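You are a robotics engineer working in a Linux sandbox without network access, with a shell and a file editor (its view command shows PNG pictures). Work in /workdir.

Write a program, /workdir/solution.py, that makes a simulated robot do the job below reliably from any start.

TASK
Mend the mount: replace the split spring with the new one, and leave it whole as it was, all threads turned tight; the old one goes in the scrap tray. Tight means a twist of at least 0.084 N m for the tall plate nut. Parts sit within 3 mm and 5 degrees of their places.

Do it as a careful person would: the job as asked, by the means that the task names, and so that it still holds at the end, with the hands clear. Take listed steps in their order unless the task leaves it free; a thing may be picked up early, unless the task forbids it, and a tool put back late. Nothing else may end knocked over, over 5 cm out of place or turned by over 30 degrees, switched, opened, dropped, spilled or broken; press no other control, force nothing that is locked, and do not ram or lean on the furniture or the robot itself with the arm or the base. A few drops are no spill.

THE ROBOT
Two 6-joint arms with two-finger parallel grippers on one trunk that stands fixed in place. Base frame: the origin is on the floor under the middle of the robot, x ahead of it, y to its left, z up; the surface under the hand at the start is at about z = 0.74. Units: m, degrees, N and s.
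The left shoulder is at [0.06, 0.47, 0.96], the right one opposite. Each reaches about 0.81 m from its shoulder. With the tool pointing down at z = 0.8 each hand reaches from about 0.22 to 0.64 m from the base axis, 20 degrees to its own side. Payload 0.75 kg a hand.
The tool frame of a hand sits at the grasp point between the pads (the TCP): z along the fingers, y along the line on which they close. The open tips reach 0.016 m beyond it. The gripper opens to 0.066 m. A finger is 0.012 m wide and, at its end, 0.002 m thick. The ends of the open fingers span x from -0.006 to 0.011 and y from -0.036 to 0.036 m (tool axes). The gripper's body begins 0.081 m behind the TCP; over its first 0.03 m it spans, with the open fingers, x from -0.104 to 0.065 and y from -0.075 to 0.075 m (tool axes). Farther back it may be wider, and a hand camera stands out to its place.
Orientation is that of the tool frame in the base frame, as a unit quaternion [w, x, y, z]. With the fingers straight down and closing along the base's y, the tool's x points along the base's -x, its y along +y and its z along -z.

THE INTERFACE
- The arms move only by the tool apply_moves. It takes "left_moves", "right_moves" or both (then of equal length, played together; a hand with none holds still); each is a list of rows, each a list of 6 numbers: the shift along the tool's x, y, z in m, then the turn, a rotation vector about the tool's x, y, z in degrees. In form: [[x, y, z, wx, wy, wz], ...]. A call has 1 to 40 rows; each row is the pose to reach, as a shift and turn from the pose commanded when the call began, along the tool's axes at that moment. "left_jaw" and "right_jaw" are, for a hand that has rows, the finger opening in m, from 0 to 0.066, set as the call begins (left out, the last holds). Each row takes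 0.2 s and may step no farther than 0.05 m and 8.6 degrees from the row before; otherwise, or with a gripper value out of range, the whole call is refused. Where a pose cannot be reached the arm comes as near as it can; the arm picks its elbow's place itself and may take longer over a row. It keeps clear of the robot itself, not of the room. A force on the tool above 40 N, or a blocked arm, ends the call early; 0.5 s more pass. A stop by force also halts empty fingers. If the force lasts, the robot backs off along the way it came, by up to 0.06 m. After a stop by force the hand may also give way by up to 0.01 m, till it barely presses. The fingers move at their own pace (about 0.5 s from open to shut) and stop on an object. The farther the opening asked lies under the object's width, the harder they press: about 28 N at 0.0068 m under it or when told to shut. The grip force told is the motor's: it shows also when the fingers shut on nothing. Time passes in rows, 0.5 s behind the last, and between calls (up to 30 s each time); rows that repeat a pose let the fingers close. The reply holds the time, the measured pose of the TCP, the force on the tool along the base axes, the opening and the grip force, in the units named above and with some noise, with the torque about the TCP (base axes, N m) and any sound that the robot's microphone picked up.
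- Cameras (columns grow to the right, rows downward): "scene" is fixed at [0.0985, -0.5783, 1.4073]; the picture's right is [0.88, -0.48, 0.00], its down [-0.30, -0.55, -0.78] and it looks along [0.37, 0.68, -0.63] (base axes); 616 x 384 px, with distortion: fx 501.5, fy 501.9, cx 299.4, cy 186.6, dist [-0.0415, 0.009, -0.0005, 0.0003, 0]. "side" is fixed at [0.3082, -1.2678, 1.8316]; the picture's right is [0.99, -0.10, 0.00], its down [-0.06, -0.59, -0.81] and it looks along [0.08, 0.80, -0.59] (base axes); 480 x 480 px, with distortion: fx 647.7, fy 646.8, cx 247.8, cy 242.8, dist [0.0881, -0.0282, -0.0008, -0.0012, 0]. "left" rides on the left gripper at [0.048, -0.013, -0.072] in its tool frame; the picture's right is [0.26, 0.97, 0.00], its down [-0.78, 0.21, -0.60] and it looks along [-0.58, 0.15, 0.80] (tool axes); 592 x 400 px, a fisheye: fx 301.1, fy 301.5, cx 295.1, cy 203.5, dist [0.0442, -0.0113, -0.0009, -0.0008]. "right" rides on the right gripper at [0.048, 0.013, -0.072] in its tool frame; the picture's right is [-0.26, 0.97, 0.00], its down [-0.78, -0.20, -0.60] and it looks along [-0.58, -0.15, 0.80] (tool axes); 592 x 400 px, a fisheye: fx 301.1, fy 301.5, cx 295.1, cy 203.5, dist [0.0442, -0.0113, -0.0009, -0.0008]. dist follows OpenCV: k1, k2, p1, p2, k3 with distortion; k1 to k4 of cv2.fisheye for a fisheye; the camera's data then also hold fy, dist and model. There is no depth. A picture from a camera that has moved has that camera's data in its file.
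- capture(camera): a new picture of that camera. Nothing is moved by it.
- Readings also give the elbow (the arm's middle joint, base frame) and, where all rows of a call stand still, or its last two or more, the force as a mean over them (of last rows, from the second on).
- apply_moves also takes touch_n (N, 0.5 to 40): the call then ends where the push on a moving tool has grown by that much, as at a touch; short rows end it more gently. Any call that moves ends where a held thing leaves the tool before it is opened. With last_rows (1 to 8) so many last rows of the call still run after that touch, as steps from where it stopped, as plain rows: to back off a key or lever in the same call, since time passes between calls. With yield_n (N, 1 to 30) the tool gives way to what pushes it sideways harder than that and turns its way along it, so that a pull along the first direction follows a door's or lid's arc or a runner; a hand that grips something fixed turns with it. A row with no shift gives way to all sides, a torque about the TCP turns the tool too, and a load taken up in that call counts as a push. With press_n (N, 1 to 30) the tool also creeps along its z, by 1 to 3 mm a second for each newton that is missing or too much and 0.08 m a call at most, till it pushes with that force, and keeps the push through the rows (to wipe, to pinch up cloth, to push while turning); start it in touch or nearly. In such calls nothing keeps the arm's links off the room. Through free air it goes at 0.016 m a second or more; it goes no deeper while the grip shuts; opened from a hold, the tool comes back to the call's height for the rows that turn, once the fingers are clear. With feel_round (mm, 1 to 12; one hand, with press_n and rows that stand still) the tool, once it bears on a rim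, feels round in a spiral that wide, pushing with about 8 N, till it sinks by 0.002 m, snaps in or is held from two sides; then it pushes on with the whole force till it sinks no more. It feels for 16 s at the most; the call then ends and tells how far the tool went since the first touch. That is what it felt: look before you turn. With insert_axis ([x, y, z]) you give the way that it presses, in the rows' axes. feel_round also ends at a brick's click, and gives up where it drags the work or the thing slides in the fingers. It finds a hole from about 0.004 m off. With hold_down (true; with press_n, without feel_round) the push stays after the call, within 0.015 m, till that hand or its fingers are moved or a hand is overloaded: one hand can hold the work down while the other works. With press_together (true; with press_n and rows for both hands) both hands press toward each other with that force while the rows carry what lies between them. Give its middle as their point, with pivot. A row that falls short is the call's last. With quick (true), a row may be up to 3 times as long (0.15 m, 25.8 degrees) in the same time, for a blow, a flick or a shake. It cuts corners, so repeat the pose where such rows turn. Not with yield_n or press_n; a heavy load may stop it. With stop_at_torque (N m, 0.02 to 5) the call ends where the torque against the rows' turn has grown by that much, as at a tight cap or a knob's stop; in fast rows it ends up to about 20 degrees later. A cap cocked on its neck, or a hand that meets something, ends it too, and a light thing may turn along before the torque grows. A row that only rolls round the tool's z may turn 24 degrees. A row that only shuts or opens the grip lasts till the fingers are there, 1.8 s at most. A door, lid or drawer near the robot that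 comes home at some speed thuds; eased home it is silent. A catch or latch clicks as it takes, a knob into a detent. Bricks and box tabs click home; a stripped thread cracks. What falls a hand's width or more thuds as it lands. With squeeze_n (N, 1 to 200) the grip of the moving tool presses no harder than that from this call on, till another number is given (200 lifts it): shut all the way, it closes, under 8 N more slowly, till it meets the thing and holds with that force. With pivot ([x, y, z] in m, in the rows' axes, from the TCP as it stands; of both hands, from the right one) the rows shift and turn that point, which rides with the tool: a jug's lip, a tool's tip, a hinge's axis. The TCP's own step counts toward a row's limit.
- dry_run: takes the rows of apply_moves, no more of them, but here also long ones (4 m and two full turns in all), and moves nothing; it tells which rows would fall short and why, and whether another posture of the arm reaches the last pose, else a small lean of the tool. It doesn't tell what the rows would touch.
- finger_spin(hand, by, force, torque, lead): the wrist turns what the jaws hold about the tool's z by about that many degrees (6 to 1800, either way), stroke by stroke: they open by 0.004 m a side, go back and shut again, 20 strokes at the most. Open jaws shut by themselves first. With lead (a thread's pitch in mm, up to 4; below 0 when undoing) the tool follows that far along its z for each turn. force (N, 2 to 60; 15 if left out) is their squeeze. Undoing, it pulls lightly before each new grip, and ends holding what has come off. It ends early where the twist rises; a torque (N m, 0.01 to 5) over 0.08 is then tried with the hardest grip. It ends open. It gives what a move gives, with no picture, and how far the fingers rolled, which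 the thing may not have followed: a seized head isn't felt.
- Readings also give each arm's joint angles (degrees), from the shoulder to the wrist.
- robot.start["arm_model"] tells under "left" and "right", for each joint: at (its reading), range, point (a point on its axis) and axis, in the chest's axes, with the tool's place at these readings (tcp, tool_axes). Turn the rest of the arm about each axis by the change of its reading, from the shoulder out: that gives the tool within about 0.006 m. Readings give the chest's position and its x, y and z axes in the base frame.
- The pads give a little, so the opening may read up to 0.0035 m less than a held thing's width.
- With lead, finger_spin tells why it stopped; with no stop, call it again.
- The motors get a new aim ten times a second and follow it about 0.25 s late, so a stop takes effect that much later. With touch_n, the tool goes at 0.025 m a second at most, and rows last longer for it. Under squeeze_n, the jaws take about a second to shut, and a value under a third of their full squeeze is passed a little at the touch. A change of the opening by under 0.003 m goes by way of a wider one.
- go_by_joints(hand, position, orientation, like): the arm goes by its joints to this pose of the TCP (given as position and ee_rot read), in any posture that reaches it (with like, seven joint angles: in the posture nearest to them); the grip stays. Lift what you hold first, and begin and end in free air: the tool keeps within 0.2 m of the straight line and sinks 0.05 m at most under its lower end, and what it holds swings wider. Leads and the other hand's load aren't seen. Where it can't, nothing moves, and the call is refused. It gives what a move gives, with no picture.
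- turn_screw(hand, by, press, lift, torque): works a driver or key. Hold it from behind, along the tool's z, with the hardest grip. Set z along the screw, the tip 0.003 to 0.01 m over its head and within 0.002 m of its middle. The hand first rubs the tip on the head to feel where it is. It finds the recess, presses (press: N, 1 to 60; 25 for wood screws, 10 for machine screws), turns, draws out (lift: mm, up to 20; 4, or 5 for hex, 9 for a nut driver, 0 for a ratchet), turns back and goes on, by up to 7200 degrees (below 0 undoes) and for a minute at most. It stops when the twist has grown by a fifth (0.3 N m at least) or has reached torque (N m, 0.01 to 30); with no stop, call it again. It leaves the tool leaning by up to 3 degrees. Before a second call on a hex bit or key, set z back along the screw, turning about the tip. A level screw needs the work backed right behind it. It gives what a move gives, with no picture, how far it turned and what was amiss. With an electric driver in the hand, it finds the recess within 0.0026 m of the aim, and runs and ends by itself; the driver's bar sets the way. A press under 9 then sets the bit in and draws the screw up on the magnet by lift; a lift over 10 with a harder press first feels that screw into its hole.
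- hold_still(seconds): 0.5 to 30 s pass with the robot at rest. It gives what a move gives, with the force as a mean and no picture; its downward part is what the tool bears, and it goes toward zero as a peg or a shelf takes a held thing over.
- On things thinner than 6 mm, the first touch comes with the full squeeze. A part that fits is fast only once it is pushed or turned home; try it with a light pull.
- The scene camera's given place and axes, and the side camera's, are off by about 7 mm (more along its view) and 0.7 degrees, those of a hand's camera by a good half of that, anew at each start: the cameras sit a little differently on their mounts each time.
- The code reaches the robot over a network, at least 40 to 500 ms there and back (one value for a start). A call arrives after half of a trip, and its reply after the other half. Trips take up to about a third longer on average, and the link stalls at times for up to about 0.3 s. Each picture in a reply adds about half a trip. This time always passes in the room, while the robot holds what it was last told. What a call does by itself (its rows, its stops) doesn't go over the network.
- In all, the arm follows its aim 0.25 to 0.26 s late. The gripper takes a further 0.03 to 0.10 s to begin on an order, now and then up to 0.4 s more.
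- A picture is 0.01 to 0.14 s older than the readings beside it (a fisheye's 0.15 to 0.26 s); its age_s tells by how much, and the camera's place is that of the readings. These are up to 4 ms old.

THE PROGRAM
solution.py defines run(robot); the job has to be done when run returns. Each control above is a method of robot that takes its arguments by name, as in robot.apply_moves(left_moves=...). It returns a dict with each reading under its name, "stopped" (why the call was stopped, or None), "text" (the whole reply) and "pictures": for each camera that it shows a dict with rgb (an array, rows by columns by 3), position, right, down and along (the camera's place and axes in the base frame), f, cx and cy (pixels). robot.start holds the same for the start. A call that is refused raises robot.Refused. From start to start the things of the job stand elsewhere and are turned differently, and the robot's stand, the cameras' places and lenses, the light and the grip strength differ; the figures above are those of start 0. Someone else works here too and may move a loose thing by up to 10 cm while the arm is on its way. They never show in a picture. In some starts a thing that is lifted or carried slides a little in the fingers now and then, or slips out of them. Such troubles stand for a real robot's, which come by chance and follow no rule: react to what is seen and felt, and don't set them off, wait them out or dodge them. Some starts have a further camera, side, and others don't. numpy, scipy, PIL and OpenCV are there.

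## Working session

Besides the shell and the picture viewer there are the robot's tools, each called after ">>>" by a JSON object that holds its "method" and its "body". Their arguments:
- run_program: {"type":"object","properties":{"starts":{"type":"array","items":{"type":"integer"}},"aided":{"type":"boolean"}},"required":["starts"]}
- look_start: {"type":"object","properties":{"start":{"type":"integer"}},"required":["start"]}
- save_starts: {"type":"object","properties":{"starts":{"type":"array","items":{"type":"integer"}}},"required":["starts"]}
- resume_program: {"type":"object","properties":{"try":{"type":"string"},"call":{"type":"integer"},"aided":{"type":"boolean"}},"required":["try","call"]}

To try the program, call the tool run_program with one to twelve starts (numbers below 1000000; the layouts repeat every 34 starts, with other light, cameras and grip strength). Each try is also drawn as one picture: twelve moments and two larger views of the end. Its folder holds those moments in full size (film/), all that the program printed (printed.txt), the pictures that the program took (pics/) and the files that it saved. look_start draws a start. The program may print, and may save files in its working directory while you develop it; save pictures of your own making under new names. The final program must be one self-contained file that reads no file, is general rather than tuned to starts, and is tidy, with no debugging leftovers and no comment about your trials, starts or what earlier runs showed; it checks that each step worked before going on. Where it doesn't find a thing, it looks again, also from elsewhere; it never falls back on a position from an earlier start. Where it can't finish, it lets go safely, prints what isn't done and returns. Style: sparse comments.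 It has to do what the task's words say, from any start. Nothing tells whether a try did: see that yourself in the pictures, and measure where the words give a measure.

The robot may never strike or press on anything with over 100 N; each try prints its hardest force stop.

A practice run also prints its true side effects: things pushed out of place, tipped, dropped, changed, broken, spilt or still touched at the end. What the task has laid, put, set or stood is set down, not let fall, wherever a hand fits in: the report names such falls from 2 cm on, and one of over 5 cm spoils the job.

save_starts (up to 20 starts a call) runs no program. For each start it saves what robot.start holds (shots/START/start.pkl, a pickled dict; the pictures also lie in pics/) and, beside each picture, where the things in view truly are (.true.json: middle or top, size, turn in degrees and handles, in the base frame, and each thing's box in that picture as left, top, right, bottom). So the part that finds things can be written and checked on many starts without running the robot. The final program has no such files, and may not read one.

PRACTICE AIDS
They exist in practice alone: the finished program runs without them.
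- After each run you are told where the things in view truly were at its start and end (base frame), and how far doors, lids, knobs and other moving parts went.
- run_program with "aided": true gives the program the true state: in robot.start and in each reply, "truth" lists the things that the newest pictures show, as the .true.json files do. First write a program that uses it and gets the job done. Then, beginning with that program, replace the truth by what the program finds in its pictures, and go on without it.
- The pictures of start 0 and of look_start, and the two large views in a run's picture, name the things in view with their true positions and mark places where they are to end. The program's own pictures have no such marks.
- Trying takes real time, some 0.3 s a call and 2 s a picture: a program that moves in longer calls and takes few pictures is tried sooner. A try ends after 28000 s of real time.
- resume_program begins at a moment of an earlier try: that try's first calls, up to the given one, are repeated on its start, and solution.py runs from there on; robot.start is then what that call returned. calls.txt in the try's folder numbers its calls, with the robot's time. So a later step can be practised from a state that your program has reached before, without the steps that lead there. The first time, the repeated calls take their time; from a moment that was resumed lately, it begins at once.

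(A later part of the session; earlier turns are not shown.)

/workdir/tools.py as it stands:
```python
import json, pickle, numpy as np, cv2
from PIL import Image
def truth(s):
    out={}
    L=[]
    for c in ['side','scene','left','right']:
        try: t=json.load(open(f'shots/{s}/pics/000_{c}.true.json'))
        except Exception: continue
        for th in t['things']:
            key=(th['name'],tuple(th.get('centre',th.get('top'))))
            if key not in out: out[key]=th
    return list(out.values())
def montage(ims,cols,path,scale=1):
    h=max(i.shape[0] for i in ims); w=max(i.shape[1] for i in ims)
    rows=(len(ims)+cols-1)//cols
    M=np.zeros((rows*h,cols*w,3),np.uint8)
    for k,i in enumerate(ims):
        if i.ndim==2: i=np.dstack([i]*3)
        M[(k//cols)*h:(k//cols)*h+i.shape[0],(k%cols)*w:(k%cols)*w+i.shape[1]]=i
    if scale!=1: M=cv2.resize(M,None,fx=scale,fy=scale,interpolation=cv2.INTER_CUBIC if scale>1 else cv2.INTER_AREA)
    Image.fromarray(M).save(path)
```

View /workdir/tmp/s0_scene.png

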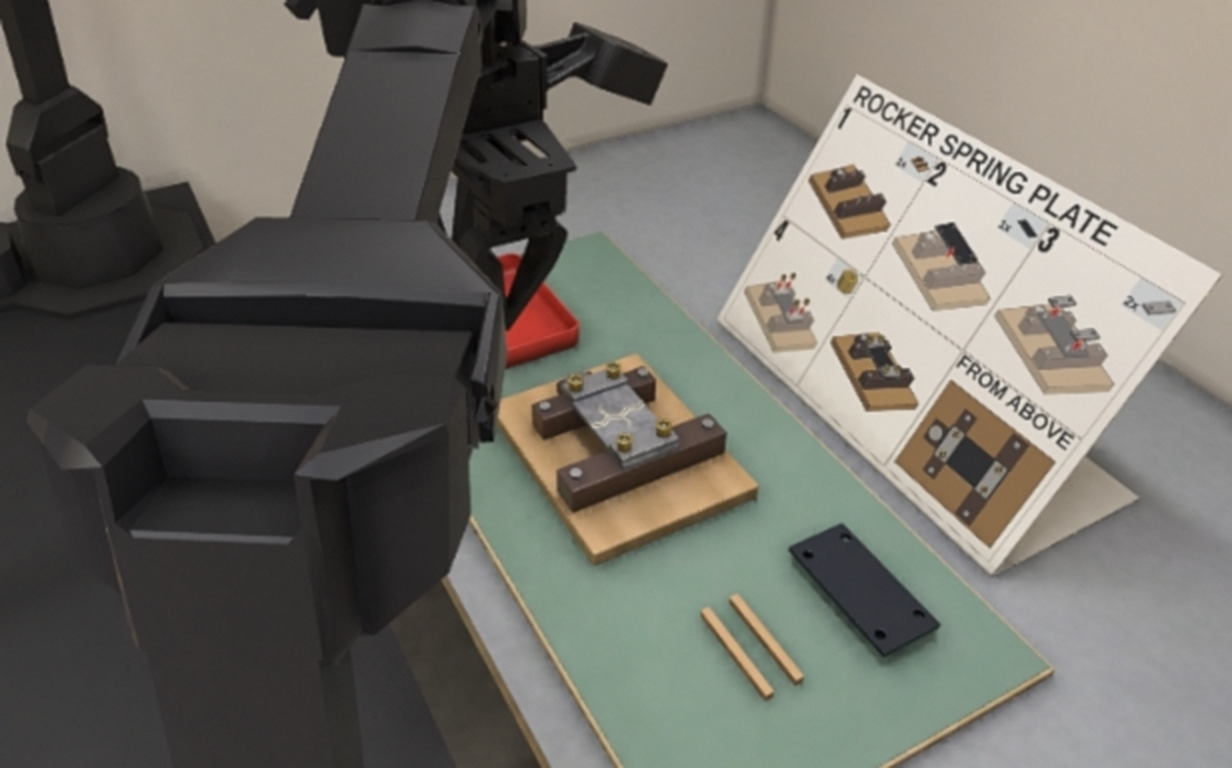

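View /workdir/tmp/s0_right.png

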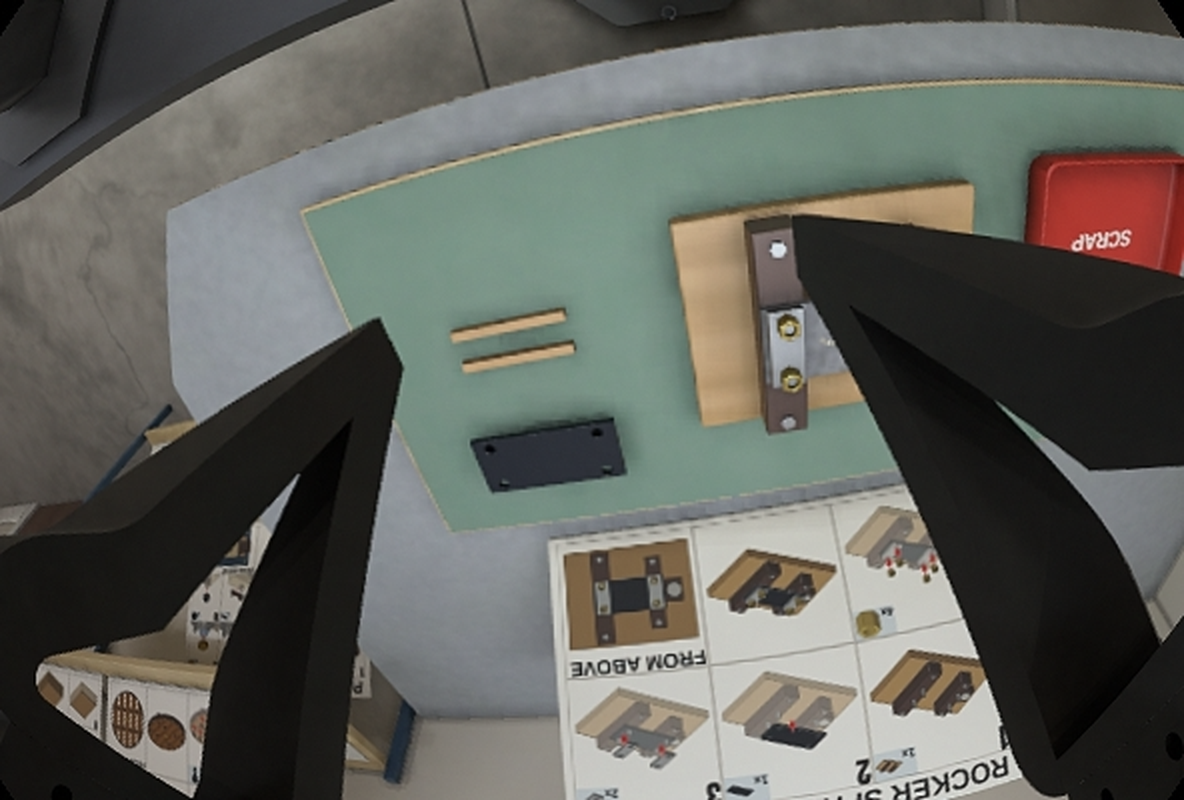

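```bash
cd /workdir; python3 -c "
from tools import *
for c in ['scene','right','left']:
    ims=[np.array(Image.open(f'shots/{s}/pics/000_{c}.png').convert('RGB')) for s in range(1,13)]
    montage(ims,3,f'tmp/m_{c}.png',0.9)
for s in range(34):
    st=pickle.load(open(f'shots/{s}/start.pkl','rb'))
    print(s,st['left_position'],st['right_position'],st['chest position'],st['arm_model']['right']['point'][1],st['pictures']['scene']['position'],st['pictures']['scene']['f'],st['pictures']['right']['f'],st['pictures']['right']['rgb'].shape, st['pictures']['right']['model'])
for s in [0,1,2,3,7]:
  for t in truth(s):
    if t['name'] in('spring leaflet','tall plate nut'): print(s,t)
"
```

```text
0 [0.3075, 0.1739, 1.0794] [0.2695, -0.104, 1.0837] [0.0, -0.0, 0.9602] [0.06, -0.47, 0.0] [ 0.0985 -0.5783  1.4073] 501.5 301.1 (400, 592, 3) fisheye
1 [0.3587, 0.2122, 1.0124] [0.2586, -0.1285, 1.0969] [0.0002, 0.0001, 0.9599] [0.06, -0.47, 0.0] [ 0.0345 -0.6581  1.1844] 501.5 301.1 (400, 592, 3) fisheye
2 [0.3036, 0.1818, 1.0687] [0.3422, -0.0811, 1.0302] [-0.0002, -0.0002, 0.96] [0.06, -0.47, 0.0] [ 0.2317 -0.6948  1.18  ] 501.5 301.1 (400, 592, 3) fisheye
3 [0.2659, 0.1144, 1.0789] [0.3388, -0.0974, 1.0328] [-0.0001, 0.0, 0.9599] [0.06, -0.47, 0.0] [ 0.2786 -0.7607  1.1446] 485.7 301.1 (400, 592, 3) fisheye
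4 [0.2722, 0.0965, 1.0754] [0.3378, -0.0985, 0.9707] [-0.0001, -0.0001, 0.9599] [0.06, -0.47, 0.0] [ 0.0578 -0.6933  1.1137] 501.5 301.1 (400, 592, 3) fisheye
5 [0.3229, 0.1432, 0.9924] [0.3272, -0.1316, 1.0204] [-0.0, -0.0, 0.96] [0.06, -0.47, 0.0] [ 0.5564 -0.7704  1.0881] 461.4 301.1 (400, 592, 3) fisheye
6 [0.3201, 0.1487, 1.0129] [0.2691, -0.105, 1.0673] [0.0002, 0.0001, 0.96] [0.06, -0.47, 0.0] [ 0.1921 -0.7181  1.2062] 501.5 301.1 (400, 592, 3) fisheye
7 [0.2997, 0.1877, 1.0957] [0.2771, -0.0778, 1.0586] [0.0001, 0.0001, 0.96] [0.06, -0.47, 0.0] [ 0.1137 -0.5735  1.336 ] 501.5 301.1 (400, 592, 3) fisheye
8 [0.2636, 0.1199, 1.0686] [0.3792, -0.1721, 0.9989] [0.0, 0.0001, 0.9599] [0.06, -0.47, 0.0] [ 0.3598 -0.7547  1.1699] 501.0 301.1 (400, 592, 3) fisheye
9 [0.3295, 0.1262, 1.0269] [0.3355, -0.1075, 1.0218] [-0.0001, 0.0001, 0.96] [0.06, -0.47, 0.0] [ 0.3711 -0.7845  1.1171] 501.5 301.1 (400, 592, 3) fisheye
10 [0.3109, 0.1672, 1.0612] [0.2733, -0.0921, 1.0542] [-0.0001, 0.0, 0.9602] [0.06, -0.47, 0.0] [-0.2616 -0.4013  1.0915] 501.5 301.1 (400, 592, 3) fisheye
11 [0.2668, 0.1122, 1.0631] [0.2672, -0.1088, 1.0638] [0.0001, 0.0, 0.9599] [0.06, -0.47, 0.0] [ 0.2853 -0.7212  1.2491] 480.0 301.1 (400, 592, 3) fisheye
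12 [0.3134, 0.1639, 1.0791] [0.3897, -0.1451, 0.9698] [-0.0, -0.0001, 0.9598] [0.06, -0.47, 0.0] [ 0.0899 -0.6736  1.2028] 501.5 301.1 (400, 592, 3) fisheye
13 [0.3631, 0.2064, 1.0154] [0.3437, -0.0766, 1.036] [0.0, 0.0002, 0.9602] [0.06, -0.47, 0.0] [ 0.079  -0.6308  1.1655] 501.5 301.1 (400, 592, 3) fisheye
14 [0.3031, 0.1817, 1.0714] [0.2712, -0.0986, 1.062] [0.0002, 0.0001, 0.96] [0.06, -0.47, 0.0] [ 0.3018 -0.7702  1.1403] 476.2 301.1 (400, 592, 3) fisheye
15 [0.3619, 0.2075, 1.0181] [0.3825, -0.1637, 0.9708] [-0.0001, -0.0, 0.9601] [0.06, -0.47, 0.0] [ 0.2051 -0.7304  1.1515] 501.5 301.1 (400, 592, 3) fisheye
16 [0.3195, 0.15, 1.0325] [0.2705, -0.1004, 1.077] [0.0001, 0.0001, 0.9602] [0.06, -0.47, 0.0] [ 0.16   -0.6303  1.3679] 501.5 301.1 (400, 592, 3) fisheye
17 [0.3082, 0.1741, 1.0959] [0.3228, -0.1438, 1.059] [0.0001, 0.0002, 0.96] [0.06, -0.47, 0.0] [ 0.0754 -0.6782  1.1648] 501.5 301.1 (400, 592, 3) fisheye
18 [0.271, 0.1002, 1.0828] [0.3329, -0.1164, 1.0421] [-0.0001, 0.0001, 0.9598] [0.06, -0.47, 0.0] [ 0.2422 -0.605   1.4424] 498.4 301.1 (400, 592, 3) fisheye
19 [0.3605, 0.2106, 1.0456] [0.2619, -0.1202, 1.0877] [0.0001, 0.0001, 0.9601] [0.06, -0.47, 0.0] [ 0.1087 -0.6904  1.1962] 497.0 301.1 (400, 592, 3) fisheye
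20 [0.4183, 0.2886, 1.0449] [0.3468, -0.0618, 1.0114] [-0.0, -0.0, 0.9601] [0.06, -0.47, 0.0] [ 0.1197 -0.6838  1.1012] 501.5 301.1 (400, 592, 3) fisheye
21 [0.3665, 0.1998, 1.0065] [0.3293, -0.1254, 1.0021] [0.0001, 0.0, 0.9601] [0.06, -0.47, 0.0] [ 0.0614 -0.6944  1.1334] 501.5 301.1 (400, 592, 3) fisheye
22 [0.3315, 0.1206, 0.9984] [0.3153, -0.1594, 1.0423] [0.0001, -0.0001, 0.9601] [0.06, -0.47, 0.0] [ 0.2248 -0.7536  1.0871] 501.5 301.1 (400, 592, 3) fisheye
23 [0.2944, 0.1956, 1.1012] [0.3918, -0.1404, 0.9706] [-0.0001, 0.0001, 0.9601] [0.06, -0.47, 0.0] [ 0.0872 -0.6673  1.082 ] 501.5 301.1 (400, 592, 3) fisheye
24 [0.3096, 0.1697, 1.0554] [0.2711, -0.0984, 1.0724] [0.0, 0.0001, 0.9598] [0.06, -0.47, 0.0] [ 0.3195 -0.7452  1.2682] 483.1 301.1 (400, 592, 3) fisheye
25 [0.3856, 0.285, 1.0608] [0.3509, -0.0231, 0.9693] [0.0, 0.0001, 0.96] [0.06, -0.47, 0.0] [ 0.0934 -0.5908  1.1403] 501.5 301.1 (400, 592, 3) fisheye
26 [0.3113, 0.1668, 1.0494] [0.3428, -0.0815, 1.01] [-0.0001, -0.0001, 0.9601] [0.06, -0.47, 0.0] [ 0.2318 -0.6204  1.341 ] 501.5 301.1 (400, 592, 3) fisheye
27 [0.3938, 0.2042, 1.0102] [0.347, -0.0627, 1.0356] [0.0001, 0.0001, 0.96] [0.06, -0.47, 0.0] [ 0.1729 -0.0568  1.7309] 454.3 301.1 (400, 592, 3) fisheye
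28 [0.3274, 0.1323, 1.0291] [0.3975, -0.1231, 0.97] [0.0002, 0.0, 0.9602] [0.06, -0.47, 0.0] [ 0.0777 -0.6956  1.146 ] 501.5 301.1 (400, 592, 3) fisheye
29 [0.3325, 0.1174, 1.0202] [0.3279, -0.1301, 1.0559] [-0.0, 0.0, 0.9599] [0.06, -0.47, 0.0] [ 0.2407 -0.7489  1.1207] 496.6 301.1 (400, 592, 3) fisheye
30 [0.3102, 0.1701, 1.0956] [0.3765, -0.179, 0.9989] [-0.0, -0.0, 0.9599] [0.06, -0.47, 0.0] [ 0.2494 -0.7244  1.2053] 497.1 301.1 (400, 592, 3) fisheye
31 [0.3518, 0.2251, 1.0399] [0.3457, -0.0663, 1.0163] [-0.0, 0.0, 0.9602] [0.06, -0.47, 0.0] [ 0.1498 -0.6658  1.1405] 501.5 301.1 (400, 592, 3) fisheye
32 [0.3862, 0.1569, 0.9708] [0.3847, -0.1598, 0.9714] [0.0002, -0.0001, 0.96] [0.06, -0.47, 0.0] [ 0.0896 -0.3814  1.5835] 501.5 301.1 (400, 592, 3) fisheye
33 [0.3754, 0.2719, 1.0608] [0.3485, -0.0538, 1.0064] [-0.0001, -0.0002, 0.9601] [0.06, -0.47, 0.0] [ 0.2593 -0.629   1.2234] 501.5 301.1 (400, 592, 3) fisheye
0 {'name': 'tall plate nut', 'centre': [0.425, 0.066, 0.814], 'size': [0.013, 0.015, 0.011], 'yaw': -90.0, 'tilt': 0, 'foot_top_z': [0.809, 0.82], 'box': [237, 250, 243, 257]}
0 {'name': 'tall plate nut', 'centre': [0.465, 0.066, 0.814], 'size': [0.013, 0.015, 0.011], 'yaw': -90.0, 'tilt': 0, 'foot_top_z': [0.809, 0.82], 'box': [253, 249, 258, 256]}
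0 {'name': 'tall plate nut', 'centre': [0.425, -0.026, 0.814], 'size': [0.013, 0.015, 0.011], 'yaw': -90.0, 'tilt': 0, 'foot_top_z': [0.809, 0.82], 'box': [240, 273, 246, 280]}
0 {'name': 'tall plate nut', 'centre': [0.465, -0.026, 0.814], 'size': [0.013, 0.015, 0.011], 'yaw': -90.0, 'tilt': 0, 'foot_top_z': [0.809, 0.82], 'box': [257, 271, 263, 279]}
1 {'name': 'tall plate nut', 'centre': [0.425, 0.066, 0.814], 'size': [0.013, 0.015, 0.011], 'yaw': -90.0, 'tilt': 0, 'foot_top_z': [0.809, 0.82], 'box': [241, 244, 249, 252]}
1 {'name': 'tall plate nut', 'centre': [0.465, 0.066, 0.814], 'size': [0.013, 0.015, 0.011], 'yaw': -90.0, 'tilt': 0, 'foot_top_z': [0.809, 0.82], 'box': [254, 256, 262, 265]}
1 {'name': 'tall plate nut', 'centre': [0.425, -0.026, 0.814], 'size': [0.013, 0.015, 0.011], 'yaw': -90.0, 'tilt': 0, 'foot_top_z': [0.809, 0.82], 'box': [205, 268, 213, 278]}
1 {'name': 'tall plate nut', 'centre': [0.465, -0.026, 0.814], 'size': [0.013, 0.015, 0.011], 'yaw': -90.0, 'tilt': 0, 'foot_top_z': [0.809, 0.82], 'box': [218, 282, 226, 291]}
1 {'name': 'spring leaflet', 'centre': [0.765, 0.138, 0.873], 'size': [0.42, 0.193, 0.265], 'yaw': -93.0, 'tilt': 0, 'foot_top_z': [0.74, 1.005], 'box': [274, 252, 499, 489]}
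2 {'name': 'tall plate nut', 'centre': [0.375, 0.116, 0.814], 'size': [0.013, 0.015, 0.011], 'yaw': -90.0, 'tilt': 0, 'foot_top_z': [0.809, 0.82], 'box': [252, 279, 258, 285]}
2 {'name': 'tall plate nut', 'centre': [0.415, 0.116, 0.814], 'size': [0.013, 0.015, 0.011], 'yaw': -90.0, 'tilt': 0, 'foot_top_z': [0.809, 0.82], 'box': [262, 269, 267, 275]}
2 {'name': 'tall plate nut', 'centre': [0.375, 0.024, 0.814], 'size': [0.013, 0.015, 0.011], 'yaw': -90.0, 'tilt': 0, 'foot_top_z': [0.809, 0.82], 'box': [280, 298, 286, 304]}
2 {'name': 'tall plate nut', 'centre': [0.415, 0.024, 0.814], 'size': [0.013, 0.015, 0.011], 'yaw': -90.0, 'tilt': 0, 'foot_top_z': [0.809, 0.82], 'box': [289, 287, 295, 294]}
3 {'name': 'tall plate nut', 'centre': [0.425, 0.066, 0.814], 'size': [0.013, 0.015, 0.011], 'yaw': -90.0, 'tilt': 0, 'foot_top_z': [0.809, 0.82], 'box': [237, 243, 246, 254]}
3 {'name': 'tall plate nut', 'centre': [0.465, 0.066, 0.814], 'size': [0.013, 0.015, 0.011], 'yaw': -90.0, 'tilt': 0, 'foot_top_z': [0.809, 0.82], 'box': [220, 231, 228, 241]}
3 {'name': 'tall plate nut', 'centre': [0.425, -0.026, 0.814], 'size': [0.013, 0.015, 0.011], 'yaw': -90.0, 'tilt': 0, 'foot_top_z': [0.809, 0.82], 'box': [273, 212, 281, 222]}
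3 {'name': 'tall plate nut', 'centre': [0.465, -0.026, 0.814], 'size': [0.013, 0.015, 0.011], 'yaw': -90.0, 'tilt': 0, 'foot_top_z': [0.809, 0.82], 'box': [255, 200, 263, 210]}
7 {'name': 'tall plate nut', 'centre': [0.425, 0.116, 0.814], 'size': [0.013, 0.015, 0.011], 'yaw': -90.0, 'tilt': 0, 'foot_top_z': [0.809, 0.82], 'box': [230, 250, 235, 257]}
7 {'name': 'tall plate nut', 'centre': [0.465, 0.116, 0.814], 'size': [0.013, 0.015, 0.011], 'yaw': -90.0, 'tilt': 0, 'foot_top_z': [0.809, 0.82], 'box': [244, 246, 249, 253]}
7 {'name': 'tall plate nut', 'centre': [0.425, 0.024, 0.814], 'size': [0.013, 0.015, 0.011], 'yaw': -90.0, 'tilt': 0, 'foot_top_z': [0.809, 0.82], 'box': [245, 267, 251, 275]}
7 {'name': 'tall plate nut', 'centre': [0.465, 0.024, 0.814], 'size': [0.013, 0.015, 0.011], 'yaw': -90.0, 'tilt': 0, 'foot_top_z': [0.809, 0.82], 'box': [260, 264, 266, 271]}
```

View /workdir/tmp/m_scene.png

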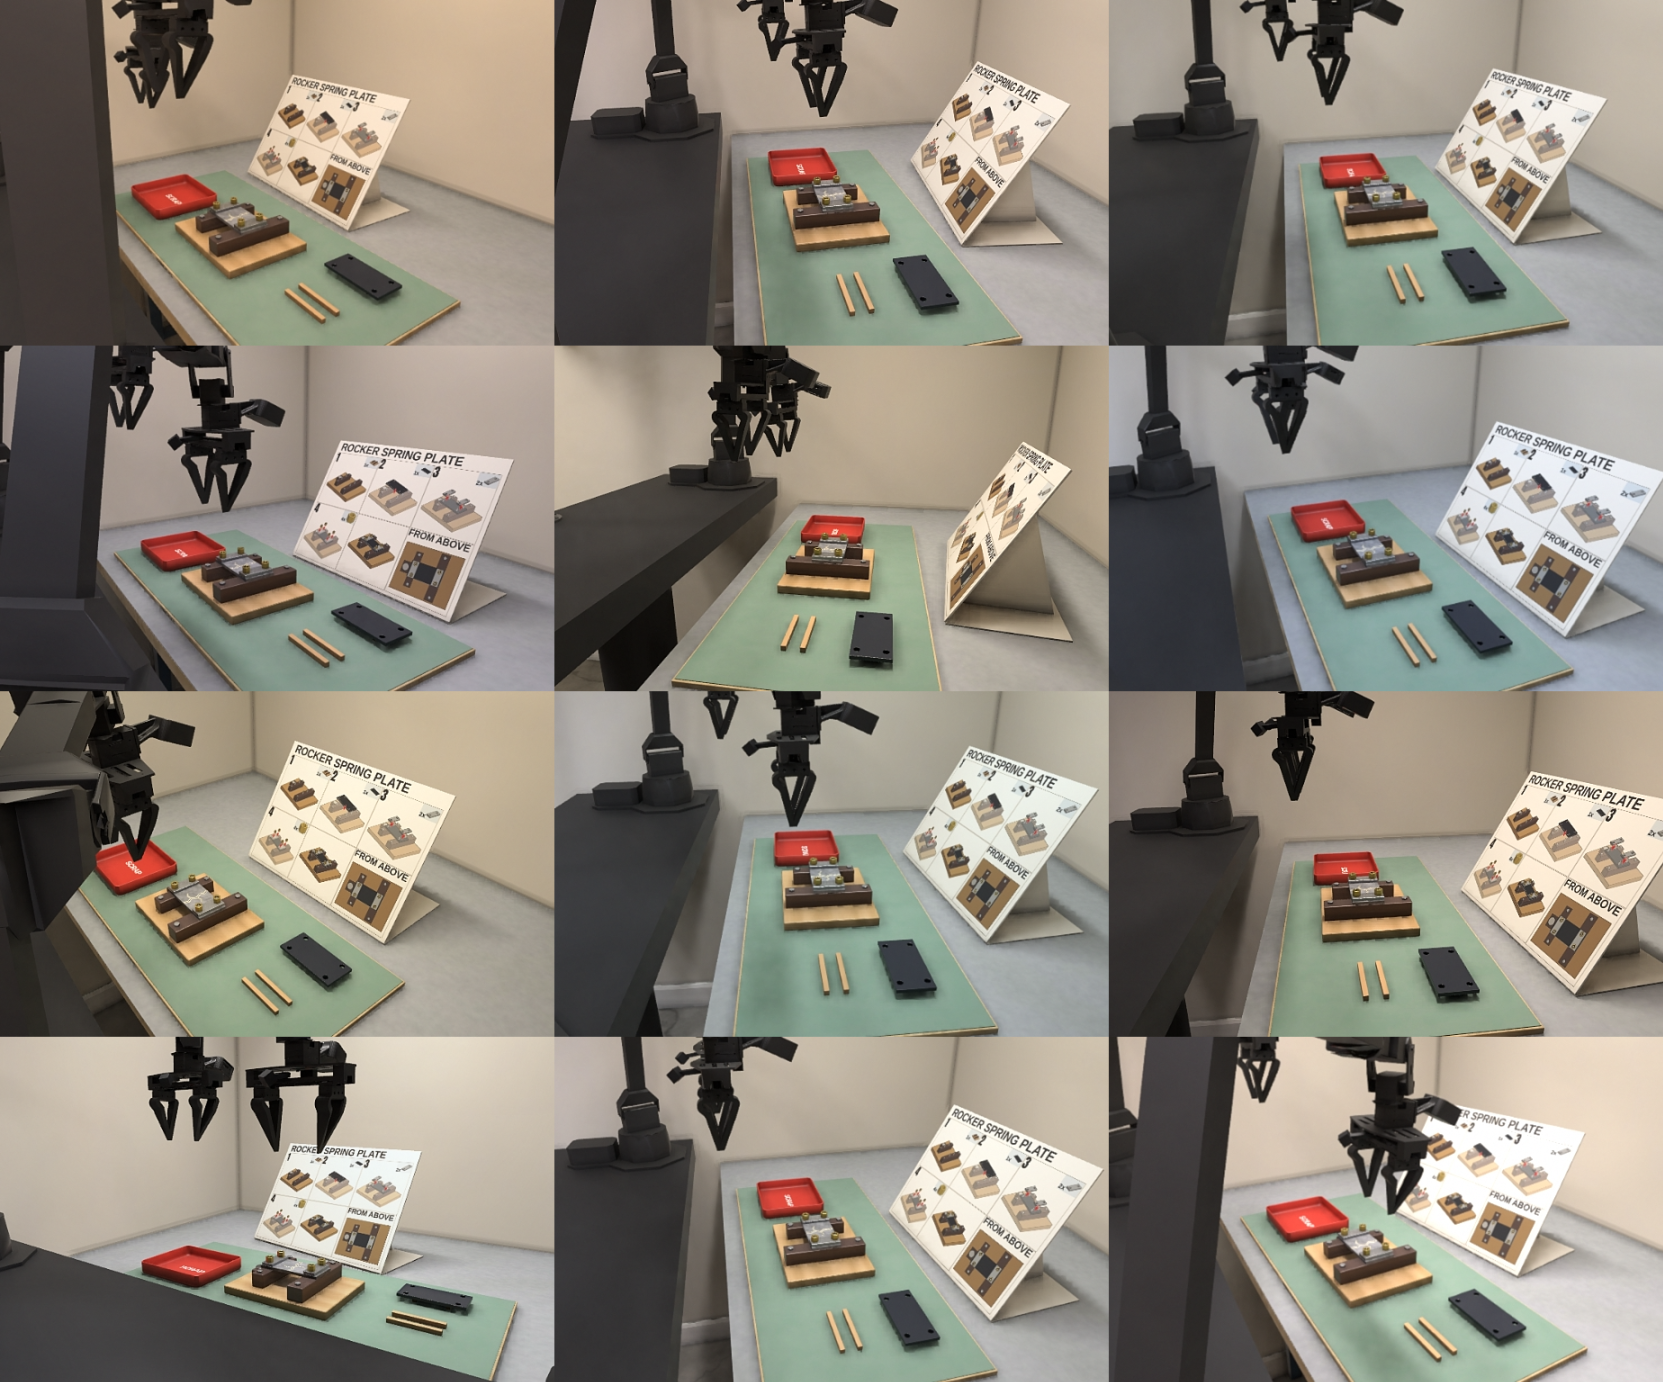

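View /workdir/tmp/m_right.png

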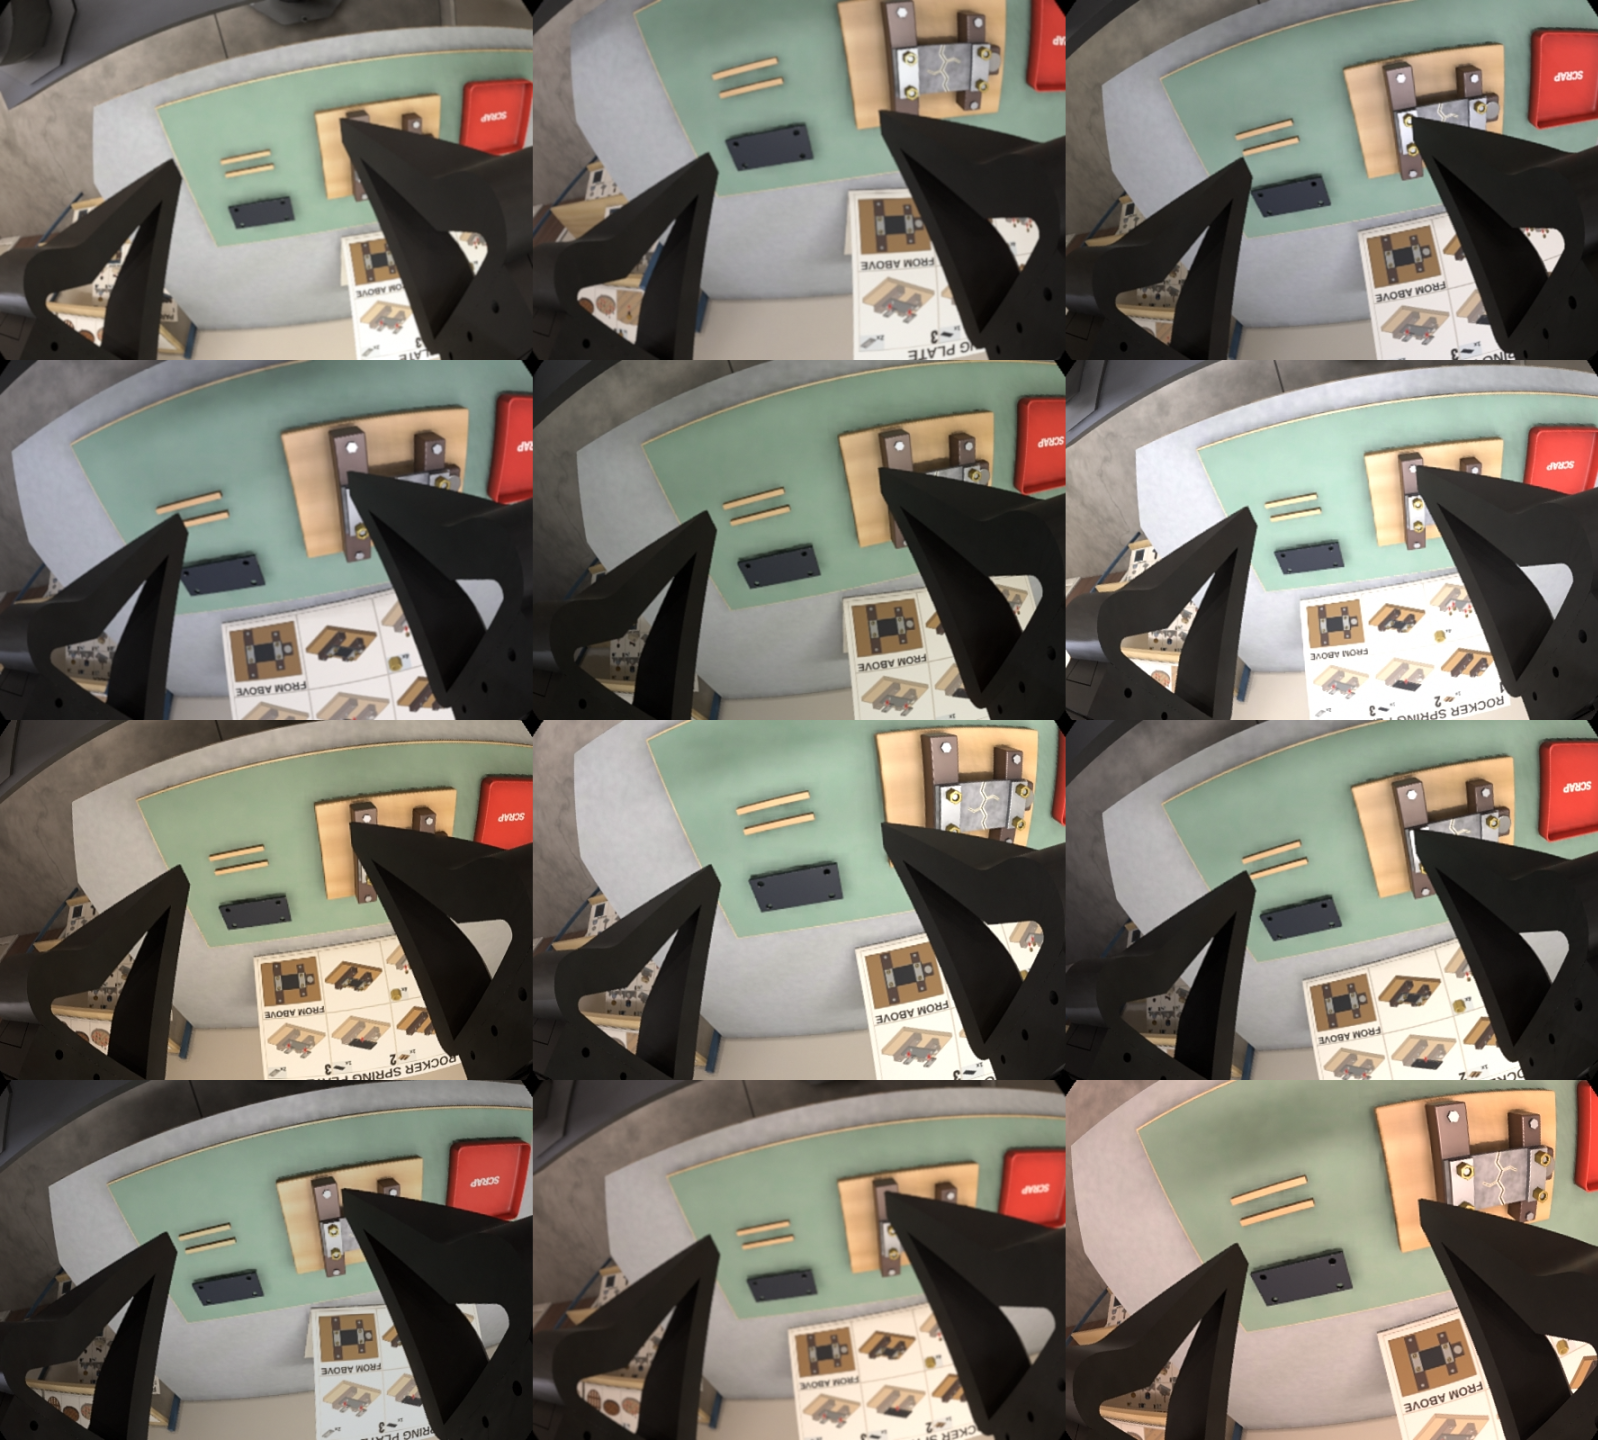

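```bash
cd /workdir; cat > solution.py <<'E'
import time, pickle
import numpy as np
from scipy.spatial.transform import Rotation as Rot

DOWN = np.diag([-1.0, 1.0, -1.0])
LOG = []

def pose(r, h):
    w, x, y, z = r[h + '_ee_rot']
    return np.array(r[h + '_position']), Rot.from_quat([x, y, z, w]).as_matrix()

def run(robot):
    last = robot.start
    cmd = {h: (pose(last, h)[0], DOWN.copy()) for h in ('left', 'right')}
    def go(h, p, R, jaw=None, hold=2):
        nonlocal last
        p0, R0 = cmd[h]
        d = R0.T @ (np.array(p) - p0)
        w = Rot.from_matrix(R0.T @ R).as_rotvec(degrees=True)
        n = int(max(np.linalg.norm(d) / 0.02, np.linalg.norm(w) / 6, 1)) + 1
        rows = [list(np.r_[d, w] * (k + 1) / n) for k in range(n)]
        rows += [rows[-1]] * hold
        kw = {h + '_moves': rows}
        if jaw is not None: kw[h + '_jaw'] = jaw
        t = time.time()
        last = robot.apply_moves(**kw)
        cmd[h] = (np.array(p, float), R)
        q, Q = pose(last, h)
        print(h, 'cmd', np.round(p, 4), 'err mm', np.round((q - p) * 1e3, 1), 'deg', np.round(Rot.from_matrix(Q @ R.T).as_rotvec(degrees=True), 2), last[h + '_joint angles'], last[h + '_force'], last['stopped'], list(last['pictures']), round(time.time() - t, 2), last['time_s'])
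        return last
    def cap(c):
        t = time.time()
        r = robot.capture(camera=c)
        print('cap', c, list(r), round(time.time() - t, 2))
        LOG.append((c, last if False else {k: v for k, v in last.items() if k != 'pictures'}, {k: v for k, v in r.items() if k != 'pictures'}, dict(r['pictures'][c])))
        return r
    Rz = lambda a: Rot.from_euler('z', a, degrees=True).as_matrix()
    r = go('left', [0.30, 0.25, 1.05], DOWN)
    print(r['text'])
    go('right', [0.40, -0.04, 0.92], DOWN)
    print(cap('right')['text'])
    go('right', [0.425, -0.026, 0.87], DOWN)
    cap('right')
    go('right', [0.425, -0.026, 0.87], DOWN, jaw=0.024, hold=4)
    cap('right')
    go('right', [0.425, -0.026, 0.87], DOWN, jaw=0.0, hold=4)
    cap('right')
    print(robot.dry_run(right_moves=[[-0.04, 0, 0.04, 0, 0, 0]])['text'])
    print(robot.dry_run(right_moves=[[-0.06, 0, 0.04, 0, 0, 0]])['text'])
    go('right', [0.465, -0.026, 0.87], DOWN, jaw=0.066)
    cap('right')
    go('right', [0.42, -0.026, 0.87], Rz(50) @ DOWN)
    cap('right')
    go('right', [0.54, -0.22, 0.87], Rz(90) @ DOWN)
    cap('right')
    go('right', [0.54, -0.22, 0.82], Rz(90) @ DOWN)
    cap('right')
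    go('right', [0.42, -0.22, 0.82], DOWN)
    cap('right')
    go('right', [0.35, -0.25, 1.0], DOWN)
    go('left', [0.42, 0.066, 0.92], DOWN)
    cap('left')
    go('left', [0.425, 0.066, 0.87], DOWN)
    cap('left')
    go('left', [0.43, 0.04, 0.87], Rz(-90) @ DOWN)
    cap('left')
    go('left', [0.42, 0.27, 0.87], Rz(-90) @ DOWN)
    cap('left')
    pickle.dump(LOG, open('log.pkl', 'wb'))
E
```

```text
(no output)
```

>>> {"method": "run_program", "body": {"starts": [0]}}

```text
start 0: the program ran to its end; ended at 51 s after 30 calls; force stops 0; side effects: none; picture: runs/003_start0/film.png
truly, at the start (base frame, m): spring middle [0.54, -0.22, 0.763], turned -90.0 degrees; thick clamp plate middle [0.445, 0.066, 0.806], turned -90.0 degrees; thick clamp plate middle [0.445, -0.026, 0.806], turned -90.0 degrees; tall plate nut middle [0.425, 0.066, 0.814], turned -90.0 degrees; tall plate nut middle [0.465, 0.066, 0.814], turned -90.0 degrees; tall plate nut middle [0.425, -0.026, 0.814], turned -90.0 degrees; tall plate nut middle [0.465, -0.026, 0.814], turned -90.0 degrees; split spring middle [0.445, 0.02, 0.8], turned -90.0 degrees; scrap top [0.42, 0.27, 0.755], turned -90.0 degrees; scrap tray middle [0.42, 0.27, 0.765], turned -90.0 degrees; rocker spring mount middle [0.445, 0.02, 0.784], turned -90.0 degrees; spring job board middle [0.46, 0.02, 0.75], turned -90.0 degrees
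truly, at the end (base frame, m): spring middle [0.54, -0.22, 0.763], turned -90.0 degrees; thick clamp plate middle [0.445, 0.066, 0.806], turned -90.0 degrees; thick clamp plate middle [0.445, -0.026, 0.806], turned -90.0 degrees; tall plate nut middle [0.425, 0.066, 0.814], turned -90.0 degrees; tall plate nut middle [0.465, 0.066, 0.814], turned -90.0 degrees; tall plate nut middle [0.425, -0.026, 0.814], turned -90.0 degrees; tall plate nut middle [0.465, -0.026, 0.814], turned -90.0 degrees; split spring middle [0.445, 0.02, 0.8], turned -90.0 degrees; scrap top [0.42, 0.27, 0.755], turned -90.0 degrees; scrap tray middle [0.42, 0.27, 0.765], turned -90.0 degrees; rocker spring mount middle [0.445, 0.02, 0.784], turned -90.0 degrees; spring job board middle [0.46, 0.02, 0.75], turned -90.0 degrees
mm [-2.6 -0.9 -0.6] deg [-0.57  0.46  0.34] [50.7, 53.3, 0.0, 41.0, 0.1, 86.5, 50.3] [-3.9, -4.4, 1.3] None [] 2.63 13.7
cap right ['stopped', 'text', 'taken', 'pictures'] 2.29
every row is in reach
right hand would fall short: row 1 (row 1: joint 2 at its end (1 is at the shoulder); short by 0.026 m and 0.0 degrees; no clear posture reaches the last pose from here; it does with the tool turned by [30.0, 0.0, 0.0] degrees about the base axes)
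right cmd [ 0.465 -0.026  0.87 ] err mm [-9.3 -1.7  0.4] deg [-0.11  0.46  0.  ] [48.1, 65.5, 0.0, 16.9, 0.3, 98.0, 48.2] [-6.4, -7.1, 0.6] None [] 1.52 16.4
cap right ['stopped', 'text', 'taken', 'pictures'] 2.33
right cmd [ 0.42  -0.026  0.87 ] err mm [-11.1  -3.6 -15.9] deg [-1.85  1.54  0.05] [51.6, 52.1, 0.0, 46.3, 0.1, 84.0, 1.5] [13.1, 16.6, -1.9] None [] 3.25 20.1
cap right ['stopped', 'text', 'taken', 'pictures'] 2.24
right cmd [ 0.54 -0.22  0.87] err mm [-12.2  -2.7 -14.3] deg [-0.81  1.78 -0.16] [27.8, 42.9, 0.0, 63.3, 0.1, 75.7, -62.1] [2.3, 0.6, -2.7] None [] 3.66 24.2
cap right ['stopped', 'text', 'taken', 'pictures'] 3.01
right cmd [ 0.54 -0.22  0.82] err mm [-9.4 -1.3  4.2] deg [-0.08  0.24  0.  ] [27.8, 44.7, 0.0, 66.3, 0.1, 69.3, -62.2] [1.3, 0.7, 3.6] None [] 1.99 26.7
cap right ['stopped', 'text', 'taken', 'pictures'] 2.44
right cmd [ 0.42 -0.22  0.82] err mm [-10.6  -2.5  -6.5] deg [-0.8   1.49  0.23] [35.2, 28.5, 0.0, 98.8, 0.3, 54.4, 34.8] [9.0, 5.5, -4.8] None [] 4.14 31.6
cap right ['stopped', 'text', 'taken', 'pictures'] 2.89
right cmd [ 0.35 -0.25  1.  ] err mm [-8.7 -2.5 -5.9] deg [-1.03  1.72  0.23] [37.6, 1.8, 0.0, 100.5, 0.3, 79.6, 37.3] [1.8, 1.4, -4.4] None [] 3.23 35.4
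left cmd [0.42  0.066 0.92 ] err mm [-2.1  1.2 -0.1] deg [ 0.46  0.57 -0.23] [48.3, 41.3, 0.0, 53.8, 0.3, 85.6, 48.1] [-10.7, 11.4, -2.4] None [] 3.62 39.2
cap left ['stopped', 'text', 'taken', 'pictures'] 2.83
left cmd [0.425 0.066 0.87 ] err mm [-2.8 -3.   3.8] deg [ 0.11  0.46 -0.11] [48.2, 44.3, 0.0, 57.2, 0.3, 78.9, 48.0] [1.2, -1.3, 3.6] None [] 2.06 41.7
cap left ['stopped', 'text', 'taken', 'pictures'] 2.25
left cmd [0.43 0.04 0.87] err mm [-2.3  2.5 -1.9] deg [0.57 0.4  0.08] [49.3, 50.2, 0.0, 47.1, 0.0, 83.4, -40.6] [-11.2, 12.4, -0.6] None [] 4.15 46.5
cap left ['stopped', 'text', 'taken', 'pictures'] 3.1
left cmd [0.42 0.27 0.87] err mm [-4.6 -0.3 -4.9] deg [ 0.73  1.38 -0.16] [29.4, 19.9, 0.0, 101.8, 0.1, 60.0, -60.8] [8.1, -5.5, -1.8] None [] 3.6 50.7
cap left ['stopped', 'text', 'taken', 'pictures'] 2.29
```

```bash
cd /workdir; ls runs/003_start0 runs/003_start0/pics; head -40 runs/003_start0/printed.txt; cat runs/003_start0/calls.txt | head; python3 -c "
from tools import *
L=pickle.load(open('runs/003_start0/log.pkl','rb'))
montage([l[3]['rgb'] for l in L[:6]],2,'tmp/a.png',1.5)
montage([l[3]['rgb'] for l in L[6:]],3,'tmp/b.png',1.1)
print(L[0][2])
"
```

```text
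runs/003_start0:
calls.txt
film
film.png
log.pkl
pics
printed.txt
solution.py

runs/003_start0/pics:
000_left.json
000_left.png
000_right.json
000_right.png
000_scene.json
000_scene.png
000_side.json
000_side.png
004_right.json
004_right.png
006_right.json
006_right.png
008_right.json
008_right.png
011_right.json
011_right.png
015_right.json
015_right.png
018_right.json
018_right.png
021_right.json
021_right.png
023_right.json
023_right.png
026_right.json
026_right.png
030_left.json
030_left.png
032_left.json
032_left.png
035_left.json
035_left.png
037_left.json
037_left.png
left cmd [0.3  0.25 1.05] err mm [ 0.6  0.  -0.9] deg [ 0.8   1.03 -0.11] [42.4, -5.4, 0.0, 98.4, 0.1, 88.3, 42.2] [6.2, -5.9, 3.4] None [] 1.45 2.1
time_s: 2.1
left_position: [0.3006, 0.25, 1.0491]
left_ee_rot: [-0.009, 0.001, 1.0, 0.007]
left_force: [6.2, -5.9, 3.4]
left_mean force: [6.32, -6.15, 3.28]
left_ft_torque: [0.22, 0.12, 0.01]
left_gripper_width: 0.0661
left_gripper_force: 0.1
left_joint angles: [42.4, -5.4, 0.0, 98.4, 0.1, 88.3, 42.2]
left_elbow: [0.0825, 0.4491, 1.2639]
right_position: [0.2695, -0.104, 1.0837]
right_ee_rot: [-0.003, -0.002, 1.0, -0.006]
right_force: [-1.2, -3.0, -1.8]
right_mean force: [-1.17, -2.82, -1.73]
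right_ft_torque: [0.06, -0.07, 0.0]
right_gripper_width: 0.0659
right_gripper_force: 0.0
right_joint angles: [60.2, 13.5, 0.0, 67.7, 0.1, 99.6, 60.0]
right_elbow: [0.1234, -0.359, 1.2362]
left joints allow a turn about the tool's z of: [210.0, -130.0]
chest position: [0.0, -0.0, 0.9602]
chest axes: [[1.0, 0.0, 0.0], [0.0, 1.0, 0.0], [0.0, 0.0, 1.0]]
right cmd [ 0.4  -0.04  0.92] err mm [-3.8 -3.   0.5] deg [-0.69  0.57  0.23] [51.8, 42.8, 0.0, 51.0, 0.1, 87.2, 51.5] [-9.7, -11.0, -1.9] None [] 2.36 5.7
cap right ['stopped', 'text', 'taken', 'pictures'] 2.51
taken
right cmd [ 0.425 -0.026  0.87 ] err mm [-3.6 -1.6  0.5] deg [-0.8   0.69  0.23] [50.7, 53.2, 0.0, 41.0, 0.1, 86.9, 50.4] [-8.1, -8.8, -0.3] None [] 1.38 8.0
cap right ['stopped', 'text', 'taken', 'pictures'] 1.98
right cmd [ 0.425 -0.026  0.87 ] err mm [-3.  -0.2 -0.2] deg [-0.46  0.57  0.46] [50.7, 53.3, 0.0, 41.0, 0.3, 86.5, 50.3] [0.0, 0.3, 1.7] None [] 2.36 10.8
cap right ['stopped', 'text', 'taken', 'pictures'] 2.36
right cmd [ 0.425 -0.026  0.87 ] err mm [-2.6 -0.9 -0.6] deg [-0.57  0.46  0.34] [50.7, 53.3, 0.0, 41.0, 0.1, 86.5, 50.3] [-3.9, -4.4, 1.3] None [] 2.63 13.7
cap right ['stopped', 'text', 'taken', 'pictures'] 2.29
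every row is in reach
right hand would fall short: row 1 (row 1: joint 2 at its end (1 is at the shoulder); short by 0.026 m and 0.0 degrees; no clear posture reaches the last pose from here; it does with the tool turned by [30.0, 0.0, 0.0] degrees about the base axes)
right cmd [ 0.465 -0.026  0.87 ] err mm [-9.3 -1.7  0.4] deg [-0.11  0.46  0.  ] [48.1, 65.5, 0.0, 16.9, 0.3, 98.0, 48.2] [-6.4, -7.1, 0.6] None [] 1.52 16.4
cap right ['stopped', 'text', 'taken', 'pictures'] 2.33
right cmd [ 0.42  -0.026  0.87 ] err mm [-11.1  -3.6 -15.9] deg [-1.85  1.54  0.05] [51.6, 52.1, 0.0, 46.3, 0.1, 84.0, 1.5] [13.1, 16.6, -1.9] None [] 3.25 20.1
cap right ['stopped', 'text', 'taken', 'pictures'] 2.24
right cmd [ 0.54 -0.22  0.87] err mm [-12.2  -2.7 -14.3] deg [-0.81  1.78 -0.16] [27.8, 42.9, 0.0, 63.3, 0.1, 75.7, -62.1] [2.3, 0.6, -2.7] None [] 3.66 24.2
cap right ['stopped', 'text', 'taken', 'pictures'] 3.01
1 2.1 s apply_moves
2 5.7 s apply_moves
3 6.0 s capture
4 8.0 s apply_moves
5 8.4 s capture
6 10.8 s apply_moves
7 11.2 s capture
8 13.7 s apply_moves
9 14.1 s capture
10 14.6 s dry_run
{'stopped': None, 'text': 'taken', 'taken': ''}
```

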